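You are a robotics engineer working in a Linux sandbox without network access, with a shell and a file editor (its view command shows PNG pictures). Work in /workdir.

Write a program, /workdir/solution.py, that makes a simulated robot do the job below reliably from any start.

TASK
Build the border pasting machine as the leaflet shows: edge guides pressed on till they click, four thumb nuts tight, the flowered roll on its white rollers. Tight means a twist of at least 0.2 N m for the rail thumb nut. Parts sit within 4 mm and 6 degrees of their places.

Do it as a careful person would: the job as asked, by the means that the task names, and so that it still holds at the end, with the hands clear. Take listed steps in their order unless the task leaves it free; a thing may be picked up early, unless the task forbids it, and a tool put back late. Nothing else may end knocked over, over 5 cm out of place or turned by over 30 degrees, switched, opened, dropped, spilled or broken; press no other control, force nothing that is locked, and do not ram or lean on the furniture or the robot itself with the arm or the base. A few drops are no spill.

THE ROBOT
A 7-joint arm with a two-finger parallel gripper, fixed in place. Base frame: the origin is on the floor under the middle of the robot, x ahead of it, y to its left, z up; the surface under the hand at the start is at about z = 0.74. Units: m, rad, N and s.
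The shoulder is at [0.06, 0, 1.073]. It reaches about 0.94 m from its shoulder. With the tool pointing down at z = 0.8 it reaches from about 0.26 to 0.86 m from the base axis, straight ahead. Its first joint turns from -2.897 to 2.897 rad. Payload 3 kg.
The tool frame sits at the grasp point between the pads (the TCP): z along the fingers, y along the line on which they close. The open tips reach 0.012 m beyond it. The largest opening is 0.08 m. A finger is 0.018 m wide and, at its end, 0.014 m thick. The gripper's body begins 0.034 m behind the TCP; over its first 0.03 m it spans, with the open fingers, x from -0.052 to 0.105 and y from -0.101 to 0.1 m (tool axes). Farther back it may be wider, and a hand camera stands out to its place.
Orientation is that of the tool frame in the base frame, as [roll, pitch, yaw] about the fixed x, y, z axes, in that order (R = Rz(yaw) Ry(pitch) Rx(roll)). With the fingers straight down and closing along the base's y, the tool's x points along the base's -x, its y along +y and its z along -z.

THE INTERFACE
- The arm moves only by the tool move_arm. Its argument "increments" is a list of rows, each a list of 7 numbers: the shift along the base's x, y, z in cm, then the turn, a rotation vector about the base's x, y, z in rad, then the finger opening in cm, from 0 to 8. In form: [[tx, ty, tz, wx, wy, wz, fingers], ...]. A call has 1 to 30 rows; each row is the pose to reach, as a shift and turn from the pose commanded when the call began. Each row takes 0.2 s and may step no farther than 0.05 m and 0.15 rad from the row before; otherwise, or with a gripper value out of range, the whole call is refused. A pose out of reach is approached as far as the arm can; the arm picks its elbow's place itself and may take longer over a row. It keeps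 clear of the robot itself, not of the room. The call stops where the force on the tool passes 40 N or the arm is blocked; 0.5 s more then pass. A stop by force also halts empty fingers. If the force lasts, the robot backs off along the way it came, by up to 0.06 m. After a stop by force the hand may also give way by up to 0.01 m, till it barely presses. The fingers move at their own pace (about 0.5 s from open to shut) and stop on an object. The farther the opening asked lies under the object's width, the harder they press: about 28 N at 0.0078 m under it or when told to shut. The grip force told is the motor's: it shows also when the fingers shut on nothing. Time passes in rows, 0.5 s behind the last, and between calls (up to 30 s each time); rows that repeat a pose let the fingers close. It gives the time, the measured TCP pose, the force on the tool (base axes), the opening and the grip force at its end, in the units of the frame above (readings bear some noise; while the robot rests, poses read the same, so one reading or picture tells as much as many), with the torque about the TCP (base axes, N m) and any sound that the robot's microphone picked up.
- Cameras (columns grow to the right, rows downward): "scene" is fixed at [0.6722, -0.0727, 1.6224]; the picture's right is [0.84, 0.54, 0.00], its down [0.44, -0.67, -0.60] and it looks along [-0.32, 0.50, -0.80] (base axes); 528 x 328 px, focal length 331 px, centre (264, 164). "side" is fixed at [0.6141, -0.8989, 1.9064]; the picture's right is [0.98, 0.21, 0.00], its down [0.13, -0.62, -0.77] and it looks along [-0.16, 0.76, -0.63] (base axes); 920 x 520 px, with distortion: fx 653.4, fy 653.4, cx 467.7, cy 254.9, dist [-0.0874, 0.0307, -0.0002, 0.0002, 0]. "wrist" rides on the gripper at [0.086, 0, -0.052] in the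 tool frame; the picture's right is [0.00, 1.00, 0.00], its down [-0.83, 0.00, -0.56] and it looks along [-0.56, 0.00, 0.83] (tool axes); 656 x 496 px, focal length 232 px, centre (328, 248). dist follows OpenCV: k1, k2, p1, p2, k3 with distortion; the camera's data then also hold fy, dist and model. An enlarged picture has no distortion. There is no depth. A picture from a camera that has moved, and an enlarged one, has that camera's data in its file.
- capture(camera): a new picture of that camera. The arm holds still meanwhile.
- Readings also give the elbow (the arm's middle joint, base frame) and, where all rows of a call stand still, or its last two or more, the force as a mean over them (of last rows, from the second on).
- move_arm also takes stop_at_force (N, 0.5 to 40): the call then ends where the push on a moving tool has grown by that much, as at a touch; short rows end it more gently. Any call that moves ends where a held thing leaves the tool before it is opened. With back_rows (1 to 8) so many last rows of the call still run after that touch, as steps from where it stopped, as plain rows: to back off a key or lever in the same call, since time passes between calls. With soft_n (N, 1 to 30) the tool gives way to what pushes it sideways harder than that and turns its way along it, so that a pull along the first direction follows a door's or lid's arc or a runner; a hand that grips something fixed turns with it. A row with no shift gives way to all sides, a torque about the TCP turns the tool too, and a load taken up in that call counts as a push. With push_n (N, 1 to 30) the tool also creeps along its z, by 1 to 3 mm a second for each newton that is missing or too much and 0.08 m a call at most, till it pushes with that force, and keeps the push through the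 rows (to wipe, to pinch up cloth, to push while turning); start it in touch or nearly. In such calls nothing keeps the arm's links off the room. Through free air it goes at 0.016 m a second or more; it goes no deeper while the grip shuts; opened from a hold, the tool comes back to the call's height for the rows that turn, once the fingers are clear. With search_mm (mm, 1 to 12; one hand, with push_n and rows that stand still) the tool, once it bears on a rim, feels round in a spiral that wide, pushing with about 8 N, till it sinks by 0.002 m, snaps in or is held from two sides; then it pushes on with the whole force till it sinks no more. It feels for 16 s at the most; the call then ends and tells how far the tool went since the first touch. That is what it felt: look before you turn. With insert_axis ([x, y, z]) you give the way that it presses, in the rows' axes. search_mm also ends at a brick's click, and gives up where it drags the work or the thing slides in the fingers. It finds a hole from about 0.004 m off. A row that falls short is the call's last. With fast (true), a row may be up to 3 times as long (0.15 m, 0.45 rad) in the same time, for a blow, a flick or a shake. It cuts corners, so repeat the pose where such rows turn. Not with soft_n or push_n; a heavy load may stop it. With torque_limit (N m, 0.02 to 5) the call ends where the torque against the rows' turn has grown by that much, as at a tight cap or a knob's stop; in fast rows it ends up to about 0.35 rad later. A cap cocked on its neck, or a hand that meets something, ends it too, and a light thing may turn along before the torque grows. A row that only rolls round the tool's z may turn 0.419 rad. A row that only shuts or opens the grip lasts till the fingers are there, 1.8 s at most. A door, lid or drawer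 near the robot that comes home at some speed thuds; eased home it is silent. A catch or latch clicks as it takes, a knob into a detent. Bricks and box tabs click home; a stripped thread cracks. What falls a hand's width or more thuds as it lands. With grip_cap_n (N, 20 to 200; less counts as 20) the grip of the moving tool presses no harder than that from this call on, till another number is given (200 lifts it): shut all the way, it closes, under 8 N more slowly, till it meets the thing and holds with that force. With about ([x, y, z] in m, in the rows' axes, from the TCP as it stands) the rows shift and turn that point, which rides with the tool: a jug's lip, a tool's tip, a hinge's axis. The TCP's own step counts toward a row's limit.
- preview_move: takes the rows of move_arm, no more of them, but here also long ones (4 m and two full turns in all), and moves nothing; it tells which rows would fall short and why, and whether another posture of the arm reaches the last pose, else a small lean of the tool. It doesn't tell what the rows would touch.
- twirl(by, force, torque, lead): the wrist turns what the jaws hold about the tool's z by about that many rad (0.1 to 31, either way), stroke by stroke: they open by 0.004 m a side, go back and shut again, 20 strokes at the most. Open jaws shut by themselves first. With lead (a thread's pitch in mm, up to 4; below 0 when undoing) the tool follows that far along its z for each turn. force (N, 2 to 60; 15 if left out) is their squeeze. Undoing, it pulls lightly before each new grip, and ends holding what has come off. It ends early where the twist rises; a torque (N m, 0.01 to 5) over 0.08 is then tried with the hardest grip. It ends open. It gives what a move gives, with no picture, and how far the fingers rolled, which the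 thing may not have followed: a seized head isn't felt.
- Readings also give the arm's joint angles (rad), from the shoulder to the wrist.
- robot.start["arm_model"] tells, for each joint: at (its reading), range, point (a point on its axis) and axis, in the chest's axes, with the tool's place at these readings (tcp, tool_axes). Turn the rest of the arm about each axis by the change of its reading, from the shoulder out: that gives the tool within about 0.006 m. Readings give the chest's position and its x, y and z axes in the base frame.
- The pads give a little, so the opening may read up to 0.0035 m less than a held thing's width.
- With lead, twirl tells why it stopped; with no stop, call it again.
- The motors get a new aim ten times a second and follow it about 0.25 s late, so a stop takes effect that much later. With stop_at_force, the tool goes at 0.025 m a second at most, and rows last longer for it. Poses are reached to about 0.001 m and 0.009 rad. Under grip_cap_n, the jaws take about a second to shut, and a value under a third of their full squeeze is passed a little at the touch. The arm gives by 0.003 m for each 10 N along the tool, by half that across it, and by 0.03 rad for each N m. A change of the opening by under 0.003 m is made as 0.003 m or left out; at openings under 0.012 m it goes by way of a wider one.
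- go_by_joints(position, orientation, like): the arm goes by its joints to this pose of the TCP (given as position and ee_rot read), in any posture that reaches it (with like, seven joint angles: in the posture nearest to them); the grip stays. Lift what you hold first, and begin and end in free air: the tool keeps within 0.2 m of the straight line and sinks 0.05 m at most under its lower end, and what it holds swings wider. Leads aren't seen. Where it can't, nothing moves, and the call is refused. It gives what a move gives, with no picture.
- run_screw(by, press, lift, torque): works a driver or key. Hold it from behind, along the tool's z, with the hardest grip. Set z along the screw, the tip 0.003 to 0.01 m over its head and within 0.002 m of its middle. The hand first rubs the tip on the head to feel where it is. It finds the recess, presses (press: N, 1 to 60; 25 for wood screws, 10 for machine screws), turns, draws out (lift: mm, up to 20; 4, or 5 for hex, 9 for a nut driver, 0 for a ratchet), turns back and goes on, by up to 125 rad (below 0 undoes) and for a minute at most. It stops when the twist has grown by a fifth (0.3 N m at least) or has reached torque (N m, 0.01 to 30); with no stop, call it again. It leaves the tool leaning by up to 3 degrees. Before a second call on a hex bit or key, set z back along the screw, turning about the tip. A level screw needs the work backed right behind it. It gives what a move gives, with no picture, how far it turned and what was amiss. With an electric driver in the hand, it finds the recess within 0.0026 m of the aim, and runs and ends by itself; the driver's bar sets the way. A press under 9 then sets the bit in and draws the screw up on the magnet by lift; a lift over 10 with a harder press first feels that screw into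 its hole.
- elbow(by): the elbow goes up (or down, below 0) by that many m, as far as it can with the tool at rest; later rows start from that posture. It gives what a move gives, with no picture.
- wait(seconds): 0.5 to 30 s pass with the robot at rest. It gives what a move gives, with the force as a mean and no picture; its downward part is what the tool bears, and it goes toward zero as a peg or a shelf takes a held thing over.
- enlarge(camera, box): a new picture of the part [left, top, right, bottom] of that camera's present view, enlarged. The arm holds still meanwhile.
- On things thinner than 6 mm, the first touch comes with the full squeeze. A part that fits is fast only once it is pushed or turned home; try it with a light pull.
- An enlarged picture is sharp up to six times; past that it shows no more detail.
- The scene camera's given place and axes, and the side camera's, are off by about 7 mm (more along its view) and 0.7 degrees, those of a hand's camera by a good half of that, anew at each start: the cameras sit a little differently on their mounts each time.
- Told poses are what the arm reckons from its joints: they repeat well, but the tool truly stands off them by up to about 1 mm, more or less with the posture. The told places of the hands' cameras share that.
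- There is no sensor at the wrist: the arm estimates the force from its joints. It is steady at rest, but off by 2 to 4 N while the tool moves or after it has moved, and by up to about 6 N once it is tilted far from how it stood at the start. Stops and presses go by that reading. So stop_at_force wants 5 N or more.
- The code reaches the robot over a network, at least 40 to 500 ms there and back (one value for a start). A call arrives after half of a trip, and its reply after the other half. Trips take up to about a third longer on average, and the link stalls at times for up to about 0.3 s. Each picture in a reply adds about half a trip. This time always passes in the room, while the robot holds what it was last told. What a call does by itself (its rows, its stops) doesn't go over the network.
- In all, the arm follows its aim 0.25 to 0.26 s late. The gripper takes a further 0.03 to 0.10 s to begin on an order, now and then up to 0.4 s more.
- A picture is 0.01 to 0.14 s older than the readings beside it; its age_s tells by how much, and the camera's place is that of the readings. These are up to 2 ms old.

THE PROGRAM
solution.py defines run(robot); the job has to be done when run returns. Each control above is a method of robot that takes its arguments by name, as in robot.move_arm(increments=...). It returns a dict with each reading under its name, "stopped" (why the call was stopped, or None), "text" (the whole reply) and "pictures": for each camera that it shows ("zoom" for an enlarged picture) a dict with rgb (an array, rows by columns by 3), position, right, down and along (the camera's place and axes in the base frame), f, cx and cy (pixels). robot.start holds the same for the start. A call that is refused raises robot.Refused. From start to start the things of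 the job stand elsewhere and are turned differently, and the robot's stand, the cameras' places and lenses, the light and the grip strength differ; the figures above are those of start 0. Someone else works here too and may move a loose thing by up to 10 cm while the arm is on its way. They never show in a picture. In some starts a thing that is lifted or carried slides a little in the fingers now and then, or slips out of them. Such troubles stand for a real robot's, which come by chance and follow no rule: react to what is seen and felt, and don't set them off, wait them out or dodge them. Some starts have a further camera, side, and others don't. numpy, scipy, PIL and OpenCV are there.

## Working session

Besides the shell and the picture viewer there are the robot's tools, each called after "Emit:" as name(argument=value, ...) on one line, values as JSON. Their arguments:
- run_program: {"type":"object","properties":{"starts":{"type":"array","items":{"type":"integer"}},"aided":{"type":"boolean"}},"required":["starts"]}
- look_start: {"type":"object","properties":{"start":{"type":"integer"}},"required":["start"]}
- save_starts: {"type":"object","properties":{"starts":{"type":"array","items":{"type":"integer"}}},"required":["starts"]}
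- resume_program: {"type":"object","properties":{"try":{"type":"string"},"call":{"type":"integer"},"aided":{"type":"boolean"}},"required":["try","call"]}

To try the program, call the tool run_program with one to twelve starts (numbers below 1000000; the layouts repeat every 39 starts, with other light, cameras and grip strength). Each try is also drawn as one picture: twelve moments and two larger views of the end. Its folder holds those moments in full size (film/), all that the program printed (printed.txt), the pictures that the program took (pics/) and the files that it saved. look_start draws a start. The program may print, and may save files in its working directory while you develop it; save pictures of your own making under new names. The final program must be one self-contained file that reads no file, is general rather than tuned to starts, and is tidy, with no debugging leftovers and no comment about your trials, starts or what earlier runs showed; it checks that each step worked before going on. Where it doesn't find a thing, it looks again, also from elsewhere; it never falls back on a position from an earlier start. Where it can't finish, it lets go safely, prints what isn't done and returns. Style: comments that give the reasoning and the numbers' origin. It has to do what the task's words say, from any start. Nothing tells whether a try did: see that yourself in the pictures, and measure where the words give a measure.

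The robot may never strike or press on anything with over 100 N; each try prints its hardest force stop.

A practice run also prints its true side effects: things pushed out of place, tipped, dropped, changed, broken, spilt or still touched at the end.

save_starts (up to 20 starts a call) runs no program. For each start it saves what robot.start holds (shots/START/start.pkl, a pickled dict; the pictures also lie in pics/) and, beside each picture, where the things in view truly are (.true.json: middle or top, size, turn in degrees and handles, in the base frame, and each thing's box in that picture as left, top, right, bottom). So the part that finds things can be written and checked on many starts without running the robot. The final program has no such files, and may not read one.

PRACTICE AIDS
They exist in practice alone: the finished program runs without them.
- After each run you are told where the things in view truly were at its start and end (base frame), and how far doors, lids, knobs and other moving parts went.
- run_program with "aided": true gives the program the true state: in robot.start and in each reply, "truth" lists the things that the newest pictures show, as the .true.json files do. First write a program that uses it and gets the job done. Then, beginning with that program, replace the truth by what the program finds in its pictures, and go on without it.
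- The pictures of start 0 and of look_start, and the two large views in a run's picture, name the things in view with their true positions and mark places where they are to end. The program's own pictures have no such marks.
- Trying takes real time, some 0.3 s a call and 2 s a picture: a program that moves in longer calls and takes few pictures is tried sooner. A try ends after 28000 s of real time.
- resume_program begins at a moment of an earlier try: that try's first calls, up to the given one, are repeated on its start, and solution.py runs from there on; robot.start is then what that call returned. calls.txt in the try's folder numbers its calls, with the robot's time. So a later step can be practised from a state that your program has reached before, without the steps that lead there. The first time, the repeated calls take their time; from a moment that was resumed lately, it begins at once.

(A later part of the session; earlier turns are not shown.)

View /workdir/v/l1.png

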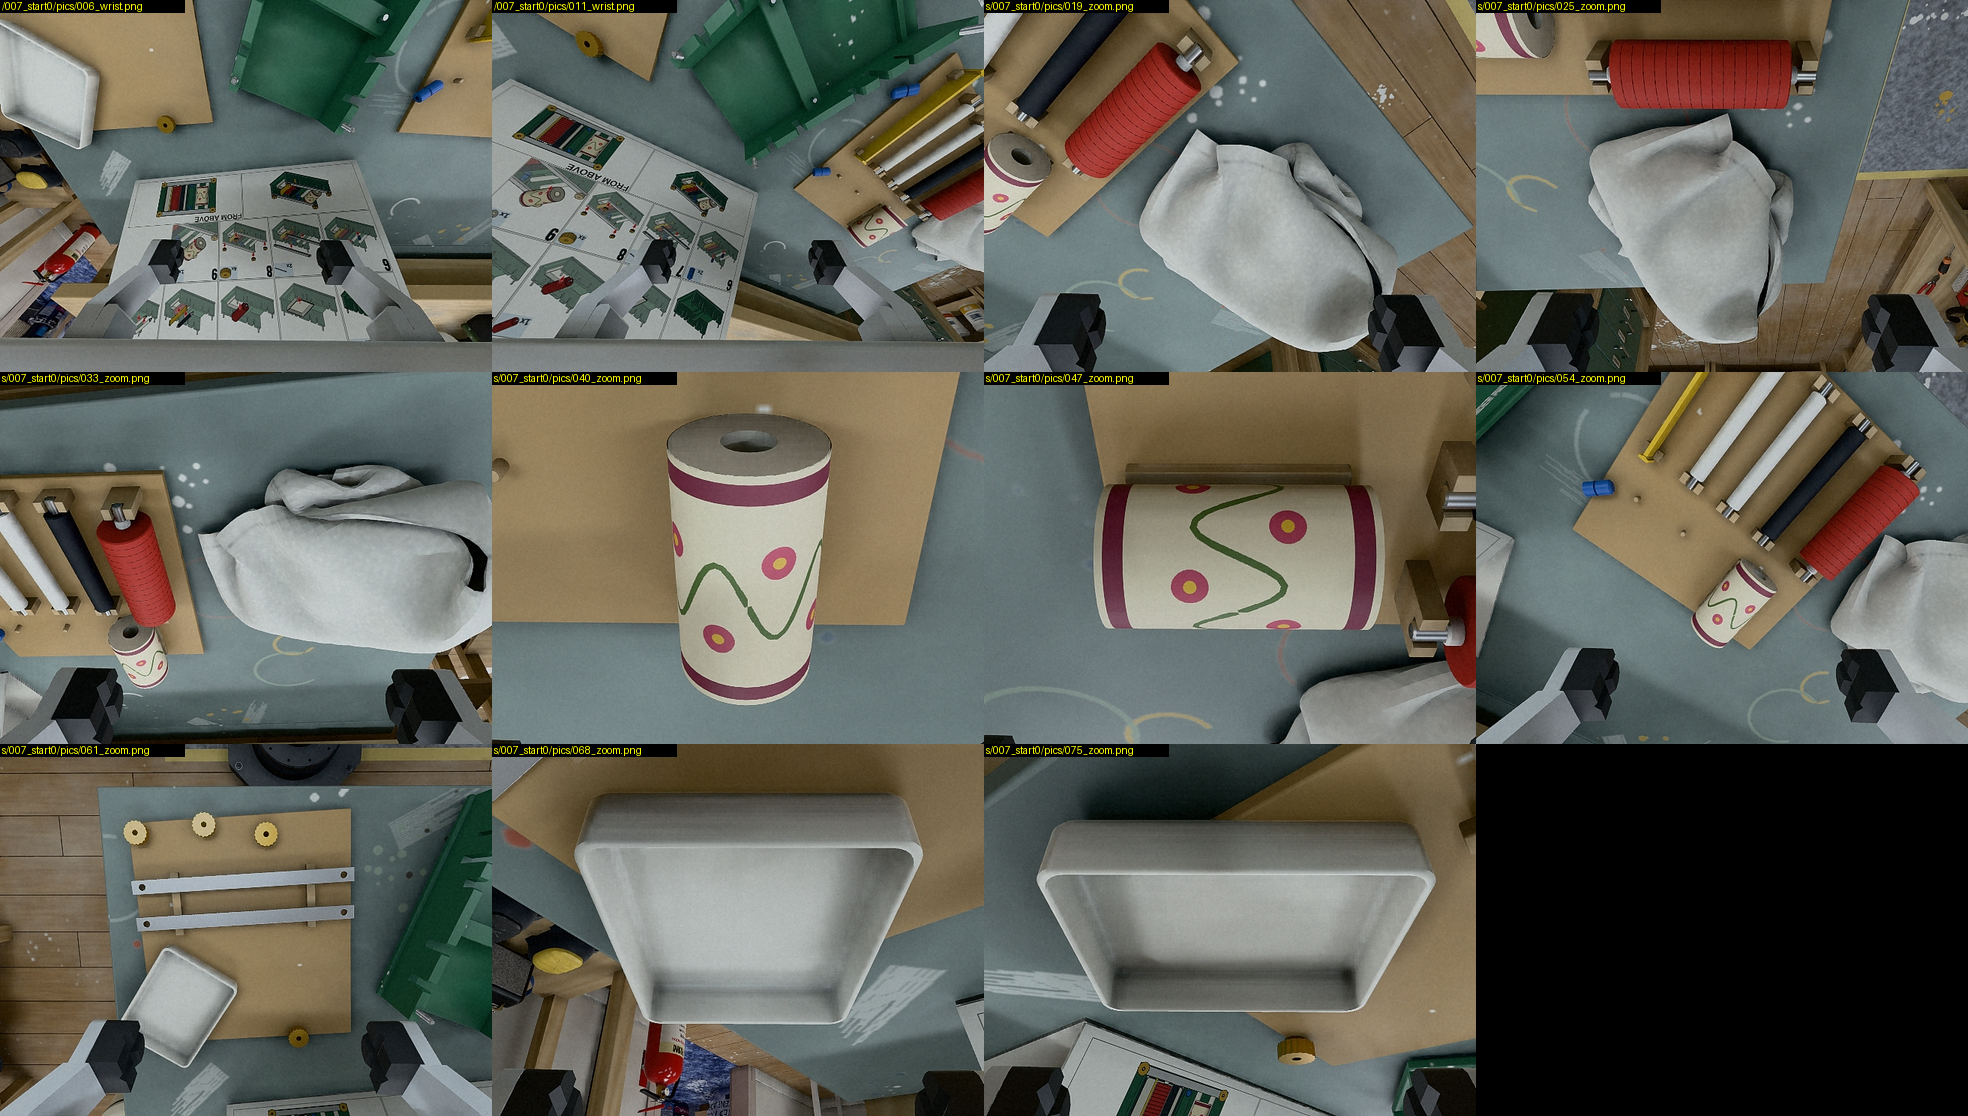

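```bash
cd /workdir && cat src/00_head.py src/10_shapes.py src/15_kit.py
```

```text
"""Builds the border pasting machine in the order of its leaflet.

Lengths are in mm and angles in rad; they are converted where the robot is called.
A pose is a 4 x 4 matrix from a thing's own axes to the base frame.
"""
import itertools

import cv2
import numpy as np
from scipy import ndimage
from scipy.optimize import least_squares
from scipy.spatial import ConvexHull
from scipy.spatial.transform import Rotation

X, Y, Z = np.eye(3)
DEG = np.pi / 180


# ---------------------------------------------------------------- poses

def unit(v):
    v = np.asarray(v, float)
    return v / np.maximum(np.linalg.norm(v, axis=-1, keepdims=True), 1e-12)


def spin(rotvec):
    return Rotation.from_rotvec(np.asarray(rotvec, float)).as_matrix()


def pose(rot=None, at=(0, 0, 0)):
    out = np.eye(4)
    out[:3, 3] = at
    if rot is not None:
        out[:3, :3] = rot
    return out


def flat(x, y, z, yaw):
    return pose(spin(Z * yaw), (x, y, z))


def inv(t):
    return pose(t[:3, :3].T, -t[:3, :3].T @ t[:3, 3])


def apply(t, points):
    return np.asarray(points, float) @ t[:3, :3].T + t[:3, 3]


def shifted(t, by):
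    return pose(t[:3, :3], t[:3, 3] + by)


def nudged(t, step):
    """The pose after a shift step[:3] and a turn step[3:] about its own origin, in base axes."""
    return pose(spin(step[3:]) @ t[:3, :3], t[:3, 3] + step[:3])


def difference(a, b):
    """The step that takes pose b to pose a."""
    return np.r_[a[:3, 3] - b[:3, 3], Rotation.from_matrix(a[:3, :3] @ b[:3, :3].T).as_rotvec()]


def heading(v):
    return np.arctan2(v[1], v[0])


def toward(yaw):
    return np.array([np.cos(yaw), np.sin(yaw), 0.0])


def wrap(angle):
    return (angle + np.pi) % (2 * np.pi) - np.pi


def angle_between(a, b):
    return np.arccos(np.clip(unit(a) @ unit(b), -1, 1))


def swing(a, b):
    """The shortest turn that takes direction a to direction b."""
    axis = np.cross(a, b)
    if np.linalg.norm(axis) < 1e-9:
        axis = np.cross(a, X if abs(a[0]) < 0.9 else Y)
    return spin(unit(axis) * angle_between(a, b))


# ---------------------------------------------------------------- shapes

class Shape:
    """A rigid thing: the edges that pictures show of it, and convex solids that hide and block."""

    def __init__(self, spacing=2.0):
        self.spacing = spacing
        self.edges = np.zeros((0, 4, 3))  # point, tangent and the normals of the two faces
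        self.rods = []                    # cylinders, whose outline depends on the eye's place
        self.solids = []                  # corners and face planes

    def solid(self, corners):
        corners = np.asarray(corners, float)
        planes = ConvexHull(corners).equations
        _, first = np.unique(planes.round(3) + 0.0, axis=0, return_index=True)
        self.solids.append((corners, planes[first]))
        return self

    def block(self, xs, ys, zs):
        return self.solid(list(itertools.product(xs, ys, zs)))

    def stations(self, a, b):
        count = max(1, round(np.linalg.norm(b - a) / self.spacing))
        return a + np.outer((np.arange(count) + 0.5) / count, b - a)

    def add_edges(self, points, tangent, face_a, face_b):
        rows = np.stack(np.broadcast_arrays(points, tangent, face_a, face_b), axis=1)
        self.edges = np.concatenate([self.edges, rows])

    def line(self, a, b, face_a, face_b):
        a, b = np.asarray(a, float), np.asarray(b, float)
        self.add_edges(self.stations(a, b), unit(b - a), face_a, face_b)

    def prism(self, outline, ends, axes=(X, Y, Z), closed=True):
        """Edges of an anticlockwise outline in the first two axes, drawn out along the third."""
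        u, v, w = axes
        ring = np.array([p * u + q * v for p, q in outline])
        count = len(ring)
        steps = np.roll(ring, -1, axis=0) - ring
        normals = unit(np.cross(steps, np.cross(u, v)))
        for i in range(count if closed else count - 1):
            for end, side in zip(ends, (-w, w)):
                self.line(ring[i] + end * w, ring[i] + steps[i] + end * w, normals[i], side)
            if (closed or i) and normals[i] @ normals[i - 1] < 0.8:  # gentler bends show no edge
                self.line(ring[i] + ends[0] * w, ring[i] + ends[1] * w, normals[i - 1], normals[i])
        return self

    def box(self, xs, ys, zs):
        self.prism([(xs[0], ys[0]), (xs[1], ys[0]), (xs[1], ys[1]), (xs[0], ys[1])], zs)
        return self.block(xs, ys, zs)

    @staticmethod
    def spokes(axis, count):
        turns = np.arange(count) * 2 * np.pi / count
        first = np.cross(axis, Y)
        return np.outer(np.cos(turns), first) + np.outer(np.sin(turns), np.cross(axis, first))

    def circle(self, centre, axis, radius, face_a, face_b):
        """A round edge; its faces' normals are given as (outward, along the axis)."""
        out = self.spokes(axis, max(16, round(2 * np.pi * radius / self.spacing)))
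        self.add_edges(centre + radius * out, np.cross(axis, out),
                       face_a[0] * out + face_a[1] * axis, face_b[0] * out + face_b[1] * axis)
        return self

    def mouth(self, centre, facing, radius):
        return self.circle(np.asarray(centre, float), facing, radius, (0, 1), (0, 1))

    def turned(self, profile, axis=Z, at=(0, 0, 0)):
        """A convex body of revolution from its (radius, station) profile."""
        profile, at = np.asarray(profile, float), np.asarray(at, float)
        steps = np.diff(profile, axis=0)
        faces = [(0, -1), *unit(np.c_[steps[:, 1], -steps[:, 0]]), (0, 1)]
        for i, (radius, station) in enumerate(profile):
            self.circle(at + station * axis, axis, radius, faces[i], faces[i + 1])
            if i and radius == profile[i - 1, 0]:
                middles = self.stations(at + profile[i - 1, 1] * axis, at + station * axis)
                self.rods.append((middles, axis, radius))
        widest = profile[profile[:, 0] == profile[:, 0].max()]
        ends = [(widest[0, 0], (widest[0, 1] + profile[0, 1]) / 2),
                (widest[0, 0], (widest[-1, 1] + profile[-1, 1]) / 2)]
        return self.solid(np.vstack([at + s * axis + r * self.spokes(axis, 16) for r, s in ends]))

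    def outline(self, eye):
        """Points, tangents and outward directions (zero within the outline) of the edges that
        face an eye, all in the shape's own axes."""
        points, tangents, face_a, face_b = self.edges.transpose(1, 0, 2)
        front_a = ((eye - points) * face_a).sum(1) > 0
        front_b = ((eye - points) * face_b).sum(1) > 0
        outward = (face_a + face_b) * (front_a != front_b)[:, None]
        found = [np.stack([points, tangents, outward], axis=1)[front_a | front_b]]
        for middles, axis, radius in self.rods:
            across = eye - middles[0]
            across = across - axis * (across @ axis)
            if np.linalg.norm(across) > 1.2 * radius:
                for sign in (-1, 1):
                    out = spin(sign * axis * np.arccos(radius / np.linalg.norm(across))) @ unit(across)
                    found.append(np.stack(np.broadcast_arrays(middles + radius * out, axis, out), 1))
        return np.concatenate(found).transpose(1, 0, 2)

    def hides(self, eye, points, grow):
        """Which points lie behind the solids, grown by so much, as seen from the eye."""
        hidden = np.zeros(len(points), bool)
        rays = points - eye
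        for _, planes in self.solids:
            room = grow - planes[:, :3] @ eye - planes[:, 3]
            rate = rays @ planes[:, :3].T
            cut = room / np.where(np.abs(rate) < 1e-9, 1e-9, rate)
            enter = np.where(rate < 0, cut, 0).max(1)
            hidden |= enter < np.where(rate < 0, 1, cut).min(1).clip(max=1)
        return hidden


def rounded(half_x, half_y, radius):
    """Anticlockwise outline of a rectangle with round corners."""
    return [((half_x - radius) * sx + radius * np.cos(a), (half_y - radius) * sy + radius * np.sin(a))
            for k, (sx, sy) in enumerate([(1, 1), (-1, 1), (-1, -1), (1, -1)])
            for a in (k + np.linspace(0, 1, 5)) * np.pi / 2]


# ---------------------------------------------------------------- the kit
# All sizes were measured on the parts, in close pictures from several sides.

WALL_IN, WALL_OUT, WALL_TOP, HALF_LENGTH, FLOOR = 65.0, 75.0, 74.0, 128.0, 10.0
SLOTS = [(-88.0, 9.0, 45.5), (-46.0, 9.0, 45.5), (23.0, 9.0, 58.5),  # middle, width, bottom
         (50.0, 9.0, 38.5), (75.5, 5.0, 45.0)]
BAR_X, BAR_TOP, PEG_Y, PEG_TOP = -17.0, 46.0, 53.0, 56.0
STUD_X, STUD_Y, STUD_TOP = 116.0, 70.0, 99.0
RIBS, RIB_TOP, CHAMFER = [(-5.0, -1.0), (105.0, 110.0)], 18.0, 2.3
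BOARD_TOP = 8.0


def frame_shape():
    """Origin on the bench under its middle, x toward the trough's end."""
    shape = Shape(3.0)
    comb = [(HALF_LENGTH, FLOOR), (HALF_LENGTH, WALL_TOP)]
    for x, width, bottom in reversed(SLOTS):
        near, far = x + width / 2, x - width / 2
        comb += [(near + CHAMFER, WALL_TOP), (near, WALL_TOP - CHAMFER), (near, bottom),
                 (far, bottom), (far, WALL_TOP - CHAMFER), (far - CHAMFER, WALL_TOP)]
    comb += [(-HALF_LENGTH, WALL_TOP), (-HALF_LENGTH, FLOOR)]
    teeth = [-HALF_LENGTH, *[x + s * w / 2 for x, w, _ in SLOTS for s in (-1, 1)], HALF_LENGTH]
    for side in (-1, 1):
        ys = sorted([side * WALL_IN, side * WALL_OUT])
        shape.prism(comb, ys, (X, Z, Y), closed=False)
        for a, b in zip(teeth[::2], teeth[1::2]):
            shape.solid([(x, y, z) for y in ys for x, z in [
                (a, FLOOR), (b, FLOOR), (a, WALL_TOP - CHAMFER), (b, WALL_TOP - CHAMFER),
                (a + CHAMFER, WALL_TOP), (b - CHAMFER, WALL_TOP)]])
        for x, width, bottom in SLOTS:
            shape.block((x - width / 2 - 1, x + width / 2 + 1), ys, (FLOOR, bottom))
        shape.turned([(3, BAR_TOP), (3, PEG_TOP - 0.7), (2.3, PEG_TOP)], Z, (BAR_X, side * PEG_Y, 0))
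        for end in (-1, 1):
            shape.turned([(3, WALL_TOP), (3, STUD_TOP - 1.2), (2, STUD_TOP)], Z,
                         (end * STUD_X, side * STUD_Y, 0))
    inside = (-WALL_IN, WALL_IN)
    shape.block((-HALF_LENGTH, HALF_LENGTH), (-80, 80), (0, FLOOR))
    shape.block((BAR_X - 10, BAR_X + 10), inside, (BAR_TOP - 8, BAR_TOP))
    for side in (-1, 1):
        for x, z in ((BAR_X + 10 * side, BAR_TOP), (HALF_LENGTH * side, FLOOR)):
            shape.line((x, -WALL_IN, z), (x, WALL_IN, z), Z, X * side)
    for xs in RIBS:
        shape.block(xs, inside, (FLOOR, RIB_TOP))
    return shape


def barrel(radius, half, chamfer=1.0):
    return [(radius - chamfer, -half), (radius, chamfer - half),
            (radius, half - chamfer), (radius - chamfer, half)]


def roller_shape(radius, half, collar=None):
    shape = Shape(1.5).turned(barrel(radius, half), X).turned(barrel(4, 76, 0.7), X)
    return shape.turned(barrel(6, collar), X) if collar else shape


def roll_shape():
    shape = Shape().turned([(25, -45), (25, 45)], X)
    return shape.mouth(45 * X, X, 8.5).mouth(-45 * X, -X, 8.5)


def wiper_shape():
    shape = Shape(1.5).box((-76.5, 76.5), (-2, 2), (-13, 13))
    return shape.box((76.5, 79.5), (-5, 5), (-13, 13)).box((-79.5, -76.5), (-5, 5), (-13, 13))


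def rail_shape():
    shape = Shape(1.0).box((-HALF_LENGTH, HALF_LENGTH), (-8, 8), (-4, 4))
    for x, up in itertools.product((-STUD_X, STUD_X), (-1, 1)):
        shape.mouth((x, 0, 4 * up), Z * up, 4.0)
    return shape


def trough_shape():
    """x along its long side, z toward its open top."""
    shape = Shape().prism(rounded(63, 51, 7), (-12.5, 12.5))
    inner = rounded(60, 48, 4)
    for a, b in zip(inner, inner[1:] + inner[:1]):
        shape.line((*a, 12.5), (*b, 12.5), Z, Z)
    shape.block((-60, 60), (-48, 48), (-12.5, -9.5))
    for side in (-1, 1):
        shape.block((-57, 57), (48 * side, 51 * side), (-12.5, 12.5))
        shape.block((60 * side, 63 * side), (-45, 45), (-12.5, 12.5))
    return shape


def guide_shape():
    """z from the end with the hole to the shut, chamfered end; a groove runs round it."""
    shape = Shape(0.6).turned([(7.5, -14), (7.5, -3)])
    return shape.turned([(5.5, -3), (7.5, -1), (7.5, 12), (5.5, 14)]).mouth(-14 * Z, -Z, 3.2)


def nut_shape():
    """z from the hub, which goes down, to the top of the fluted head."""
    shape = Shape(0.6).turned([(7, -7), (7, -3)]).turned([(12.75, -3), (12.75, 7)])
    return shape.mouth(7 * Z, Z, 3.1).mouth(-7 * Z, -Z, 3.1)
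```

```bash
cd /workdir && cat src/18_colour.py src/20_vision.py build.py dbg.py t_fit.py t_truth.py tools_montage.py
```

```text
# ---------------------------------------------------------------- colours

BENCH_RGB = np.array([112.0, 128.0, 122.0])  # the bench's paint; pictures are balanced to it


def ramp(value, none, full):
    return np.clip((value - none) / (full - none), 0, 1)


def colour_likeness(rgb, colour):
    """How much each pixel looks like a colour (0..1). Ratios to green don't depend on the light;
    each ramp runs from a value of the surroundings to one of the thing itself."""
    r, g, b = (rgb[..., i] + 4 for i in range(3))  # the 4 keeps dark grain out of the ratios
    red, blue = r / g, b / g
    warm = ramp(red, 1.0, 1.08) * ramp(red, 1.75, 1.5)
    if colour == 'green':
        return ramp(red, 0.8, 0.68) * ramp(blue, 0.97, 0.9)
    if colour == 'red':
        return ramp(red, 1.7, 2.2)
    if colour == 'blue':
        return ramp(blue, 1.2, 1.4) * ramp(red, 0.85, 0.7)
    if colour == 'yellow':
        return warm * ramp(blue, 0.56, 0.4)
    if colour == 'brass':
        return warm * ramp(blue, 0.66, 0.45)
    if colour == 'tan':
        return warm * ramp(blue, 0.85, 0.78)
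    if colour == 'black':
        return ramp(g, 75, 50) * ramp(blue, 0.75, 0.9) * ramp(red, 0.55, 0.7) * ramp(red, 1.4, 1.2)
    if colour == 'bench':
        return (ramp(red, 0.68, 0.76) * ramp(red, 1.0, 0.94) * ramp(blue, 1.15, 1.06)
                * ramp(blue, 0.8, 0.87) * ramp(g, 35, 50))
    if colour == 'cream':
        return ramp(g, 110, 150) * ramp(red, 0.92, 0.97) * ramp(blue, 0.74, 0.8)
    return ramp(g, 100, 145) * ramp(red, 0.88, 0.94) * ramp(red, 1.15, 1.08) * ramp(blue, 0.8, 0.88)


# ---------------------------------------------------------------- pictures

class View:
    """A picture with its camera's pose (x right, y down, z along the view)."""

    def __init__(self, picture, mount=np.eye(4), balance=(1, 1, 1)):
        axes = np.column_stack([picture['right'], picture['down'], picture['along']])
        self.told = pose(Rotation.from_matrix(axes).as_matrix(), np.asarray(picture['position']) * 1000)
        self.camera = self.told @ mount
        self.f, self.centre = picture['f'], np.array([picture['cx'], picture['cy']])
        self.rgb = cv2.GaussianBlur(picture['rgb'].astype(np.float32), (0, 0), 0.8)
        self.rgb *= np.float32(balance)
        self.size = np.array(self.rgb.shape[1::-1])
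        self.screens = []  # (shape, pose) of the hand, which hides what lies behind it
        self.maps = {}

    @property
    def eye(self):
        return self.camera[:3, 3]

    def depth(self, points):
        return (points - self.eye) @ self.camera[:3, 2]

    def project(self, points):
        local = apply(inv(self.camera), points)
        return self.centre + self.f * local[..., :2] / np.maximum(local[..., 2:], 1.0)

    def shows(self, points, border=0):
        pixels = self.project(points)
        return np.all((pixels > border) & (pixels < self.size - border), axis=-1)

    def ray(self, pixels):
        pixels = (np.asarray(pixels, float) - self.centre) / self.f
        return unit(np.concatenate([pixels, np.ones_like(pixels[..., :1])], -1) @ self.camera[:3, :3].T)

    def at_height(self, pixels, z):
        rays = self.ray(pixels)
        return self.eye + rays * (z - self.eye[2]) / np.minimum(rays[..., 2:], -1e-3)

    @staticmethod
    def sample(image, pixels, outside=0):
        grid = (pixels - 0.5).astype(np.float32)  # a pixel's middle lies at its index plus a half
        return cv2.remap(image, grid[..., 0], grid[..., 1], cv2.INTER_LINEAR,
                         borderValue=(outside,) * 3)

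    def likeness(self, colour):
        if colour not in self.maps:
            self.maps[colour] = colour_likeness(self.rgb, colour)
        return self.maps[colour]


class Edges:
    """The edges of a posed shape in one view, with the picture's contrast across each of them."""

    STEPS = np.arange(-14, 15)

    def __init__(self, view, shape, colour, where, reach, others):
        eye = apply(inv(where), view.eye)
        points, tangents, outward = shape.outline(eye)
        world = apply(where, points)
        tangents, outward = tangents @ where[:3, :3].T, outward @ where[:3, :3].T
        pixels = view.project(world)
        along = (view.project(world + 0.1 * tangents) - pixels) * 10
        # One sample in every five pixels: closer ones tell nothing new.
        walked = np.cumsum(np.minimum(np.linalg.norm(along, axis=1) * shape.spacing / 5, 1))
        keep = np.flatnonzero((np.diff(walked // 1, prepend=-1) > 0) & view.shows(world, 4))
        keep = keep[~shape.hides(eye, points[keep], -0.2)]
        for other, its_pose in [*view.screens, *others]:
            back = inv(its_pose)
            keep = keep[~other.hides(apply(back, view.eye), apply(back, world[keep]), 0.3)]
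        self.count = len(keep)
        if not self.count:
            return
        self.world, pixels, along = world[keep], pixels[keep], unit(along[keep])
        across = along[:, ::-1] * (1, -1)
        # Pixels moved across the edge for each mm that the point moves along the base axes.
        pull = np.stack([((view.project(self.world + 0.1 * axis) - pixels) * across).sum(1) * 10
                         for axis in (X, Y, Z)], axis=1)
        side = (pull * outward[keep]).sum(1)
        flip = np.where(side < 0, -1, 1)[:, None]
        across, self.pull = across * flip, pull * flip
        self.rim = np.abs(side) > 1e-6
        self.scale = np.linalg.norm(self.pull, axis=1)
        self.pixels, self.across = pixels, across
        self.stride = np.maximum(self.scale * reach / 12, 0.5)
        offsets = self.stride[:, None] * self.STEPS
        track = pixels[:, None] + offsets[..., None] * across[:, None]
        track = np.clip(track, 2.5, view.size - 2.5)
        profile = sum(view.sample(view.rgb, track + k * along[:, None]) for k in (-1.5, 0, 1.5)) / 3
        self.contrast = np.linalg.norm(np.gradient(profile, axis=1), axis=2)
        self.contrast /= np.minimum(self.stride, 1.5)[:, None]
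        self.strength = self.contrast ** 2 / (1 + self.contrast / 12)  # keen edges mustn't outshout
        # An outline has the thing's colour on its inner side, and seldom on its outer side.
        gap = (np.maximum(self.stride, 3)[:, None] * across)[:, None]
        self.inner, outer = (view.sample(view.likeness(colour), track + k * gap) for k in (-1, 1))
        self.strength *= np.where(self.rim[:, None], (0.1 + self.inner) * (1.3 - outer), 0.6)

    def match(self, moved, spread):
        """Offsets (px) and weights of the edges near where the samples now lie."""
        offsets = self.stride[:, None] * self.STEPS
        width = np.maximum(spread * self.scale, 1.2)
        near = np.exp(-0.5 * ((offsets - moved[:, None]) / width[:, None]) ** 2)
        peak = self.strength >= ndimage.maximum_filter1d(self.strength, 3, axis=1)
        best = np.clip((self.strength * peak * near).argmax(1), 1, len(self.STEPS) - 2)
        rows = np.arange(self.count)
        left, top, right = (self.contrast[rows, best + k] for k in (-1, 0, 1))
        vertex = np.clip(0.5 * (right - left) / np.maximum(2 * top - left - right, 1e-3), -1, 1)
        found = (self.strength * peak * near)[rows, best]
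        return offsets[rows, best] + vertex * self.stride, found / (found + 4), width


def fit(shape, colour, where, views, reach=4.0, shift=30.0, turn=1.0, others=(), prior=None):
    """The pose at which the shape's edges lie on the pictures' edges, and how well they do (0..1).

    The search narrows from `reach` mm. `shift` and `turn` tell how far, along and about the base
    axes, the pose is believed to lie from `prior` (from `where` if there is none)."""
    prior = where if prior is None else prior
    belief = np.diag(1 / np.r_[np.ones(3) * shift, np.ones(3) * turn] ** 2)
    for span in [reach * k for k in (1, 0.7, 0.45, 0.25) if reach * k > 1] + [1.0, 0.6]:
        seen = [e for e in (Edges(v, shape, colour, where, span, others) for v in views) if e.count]
        if not seen:
            return where, 0.0
        slopes = [np.c_[e.pull, np.cross(e.world - where[:3, 3], e.pull)] for e in seen]
        step, stray = np.zeros(6), difference(where, prior)
        for spread in span * np.array([0.7, 0.5, 0.35, 0.25]):
            normal, push = belief.copy(), -belief @ stray
            for edges, slope in zip(seen, slopes):
                offset, weight, width = edges.match(slope @ step, spread)
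                weight = weight / (width ** 2 + (offset - slope @ step) ** 2)
                normal += slope.T @ (slope * weight[:, None])
                push += slope.T @ (offset * weight)
            step = np.linalg.solve(normal, push)
        where = nudged(where, step)
    hits = []
    for edges, slope in zip(seen, slopes):
        offset, weight, width = edges.match(slope @ step, 0.35)
        hits.append(weight * (np.abs(offset - slope @ step) < width))
    return where, float(np.concatenate(hits).mean())
import glob,sys
src=''.join(open(f).read() for f in sorted(glob.glob('/workdir/src/*.py')))
open('/workdir/core.py','w').write(src)
extra=''.join('\n\n'+open(f).read() for f in sys.argv[1:])
open('/workdir/solution.py','w').write(src+extra)
def overlay(view, items, crop=False):
    im=np.clip(view.rgb,0,255).astype(np.uint8).copy(); pts=[]
    for shape,where,*rest in items:
        e=Edges(view,shape,'white',where,1.0,rest[0] if rest else ())
        if not e.count: continue
        pts.append(e.pixels)
        for p,r in zip(e.pixels,e.rim):
            cv2.circle(im,(int((p[0]-.5)*16),int((p[1]-.5)*16)),14,(255,0,255) if r else (0,255,255),-1,cv2.LINE_AA,4)
    if crop and pts:
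        pts=np.vstack(pts); a=np.maximum(pts.min(0)-30,0).astype(int); b=(pts.max(0)+30).astype(int); im=im[a[1]:b[1],a[0]:b[0]]
    return im
from core import *
import core,dev,time
exec(open('dbg.py').read())
from PIL import Image
from tools_montage import montage
x=np.load('he0.npy'); mount=pose(spin(x[3:]),x[:3]*1000)
V=lambda r,n,k='zoom':View(dev.load('runs/%s_start0/pics/%03d_%s'%(r,n,k)),mount,BENCH_RGB/[95,113,112]*113/128)
if __name__=='__main__':
    ims=[]
    lying=lambda x,y,z,yaw:flat(x,y,z,(yaw+90)*DEG)
    def go(name,shape,col,T,vs,**k):
        t=time.time(); T2,q=fit(shape,col,T,vs,**k); print(name,T2[:3,3].round(1),Rotation.from_matrix(T2[:3,:3]).as_euler('xyz',degrees=True).round(2),round(q,2),round(time.time()-t,2))
        for v in vs[:2]: ims.append(Image.fromarray(overlay(v,[(shape,T2)],True)))
        return T2
    F=frame_shape()
    for n in (7,14,22,30):
        go('frame',F,'green',flat(296,469,740,-154*DEG),[V('005',n)],reach=6)
    B=[V('005',38),V('005',45)]
    go('idler',roller_shape(8,63),'white',lying(71,657,762,-48),B)
    go('press',roller_shape(10,63),'black',lying(39,692,764,-48),B)
    go('paste',roller_shape(21,56,63),'red',lying(1,736,776,-48),B)
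    go('wiper',wiper_shape(),'yellow',lying(134,586,764,-48),B)
    go('rail',rail_shape(),'white',flat(462,230,760,-42*DEG),[V('005',73),V('006',46)])
    go('trough',trough_shape(),'white',flat(628,282,760,13*DEG),[V('005',87),V('005',94)])
    go('nut',nut_shape(),'brass',flat(449,156,755,0),[V('005',80),V('006',52)])
    go('guide',guide_shape(),'blue',pose(swing(Z,toward(175*DEG)),(250,658,755)),[V('005',52),V('005',59),V('005',66)])
    montage(ims,'v/l1.png',5,size=(400,330))
import json,glob,pickle,numpy as np
def truth(s):
    out=[]
    for f in sorted(glob.glob(f'shots/{s}/pics/*.true.json')):
        for t in json.load(open(f))['things']:
            if not any(o['name']==t['name'] and o['centre']==t['centre'] for o in out): out.append(t)
    return out
if __name__=='__main__':
  for s in range(39):
    T=truth(s); d=pickle.load(open(f'shots/{s}/start.pkl','rb'))
    g=lambda n:[t for t in T if t['name']==n]
    f=lambda t:"(%.3f %.3f %.3f y%d t%d)"%(*t['centre'],t['yaw'],t['tilt'])
    print(s,len(T),'side' in d['pictures'],'F',f(g('pasting machine frame')[0]),'R',f(g('ribbed paste roller')[0]),'T',f(g('paste trough')[0]),'G',*[f(t) for t in g('edge guide')], 'N',[ (t['tilt'],t['centre'][2]) for t in g('rail thumb nut')])
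import sys
from PIL import Image, ImageDraw
def montage(files, out, cols=3, size=None, labels=None):
    ims=[Image.open(f).convert('RGB') if isinstance(f,str) else f for f in files]
    if size is None: size=ims[0].size
    rows=(len(ims)+cols-1)//cols
    M=Image.new('RGB',(size[0]*cols,size[1]*rows))
    for i,im in enumerate(ims):
        im=im.copy(); s=min(size[0]/im.size[0],size[1]/im.size[1]); im=im.resize((int(im.size[0]*s),int(im.size[1]*s)),Image.LANCZOS)
        d=ImageDraw.Draw(im); t=str(labels[i]) if labels else (files[i][-30:] if isinstance(files[i],str) else str(i))
        d.rectangle([0,0,6*len(t)+4,12],fill=(0,0,0)); d.text((2,0),t,fill=(255,255,0))
        M.paste(im,((i%cols)*size[0],(i//cols)*size[1]))
    M.save(out)
if __name__=='__main__':
    montage(sys.argv[3:],sys.argv[1],int(sys.argv[2]))
```

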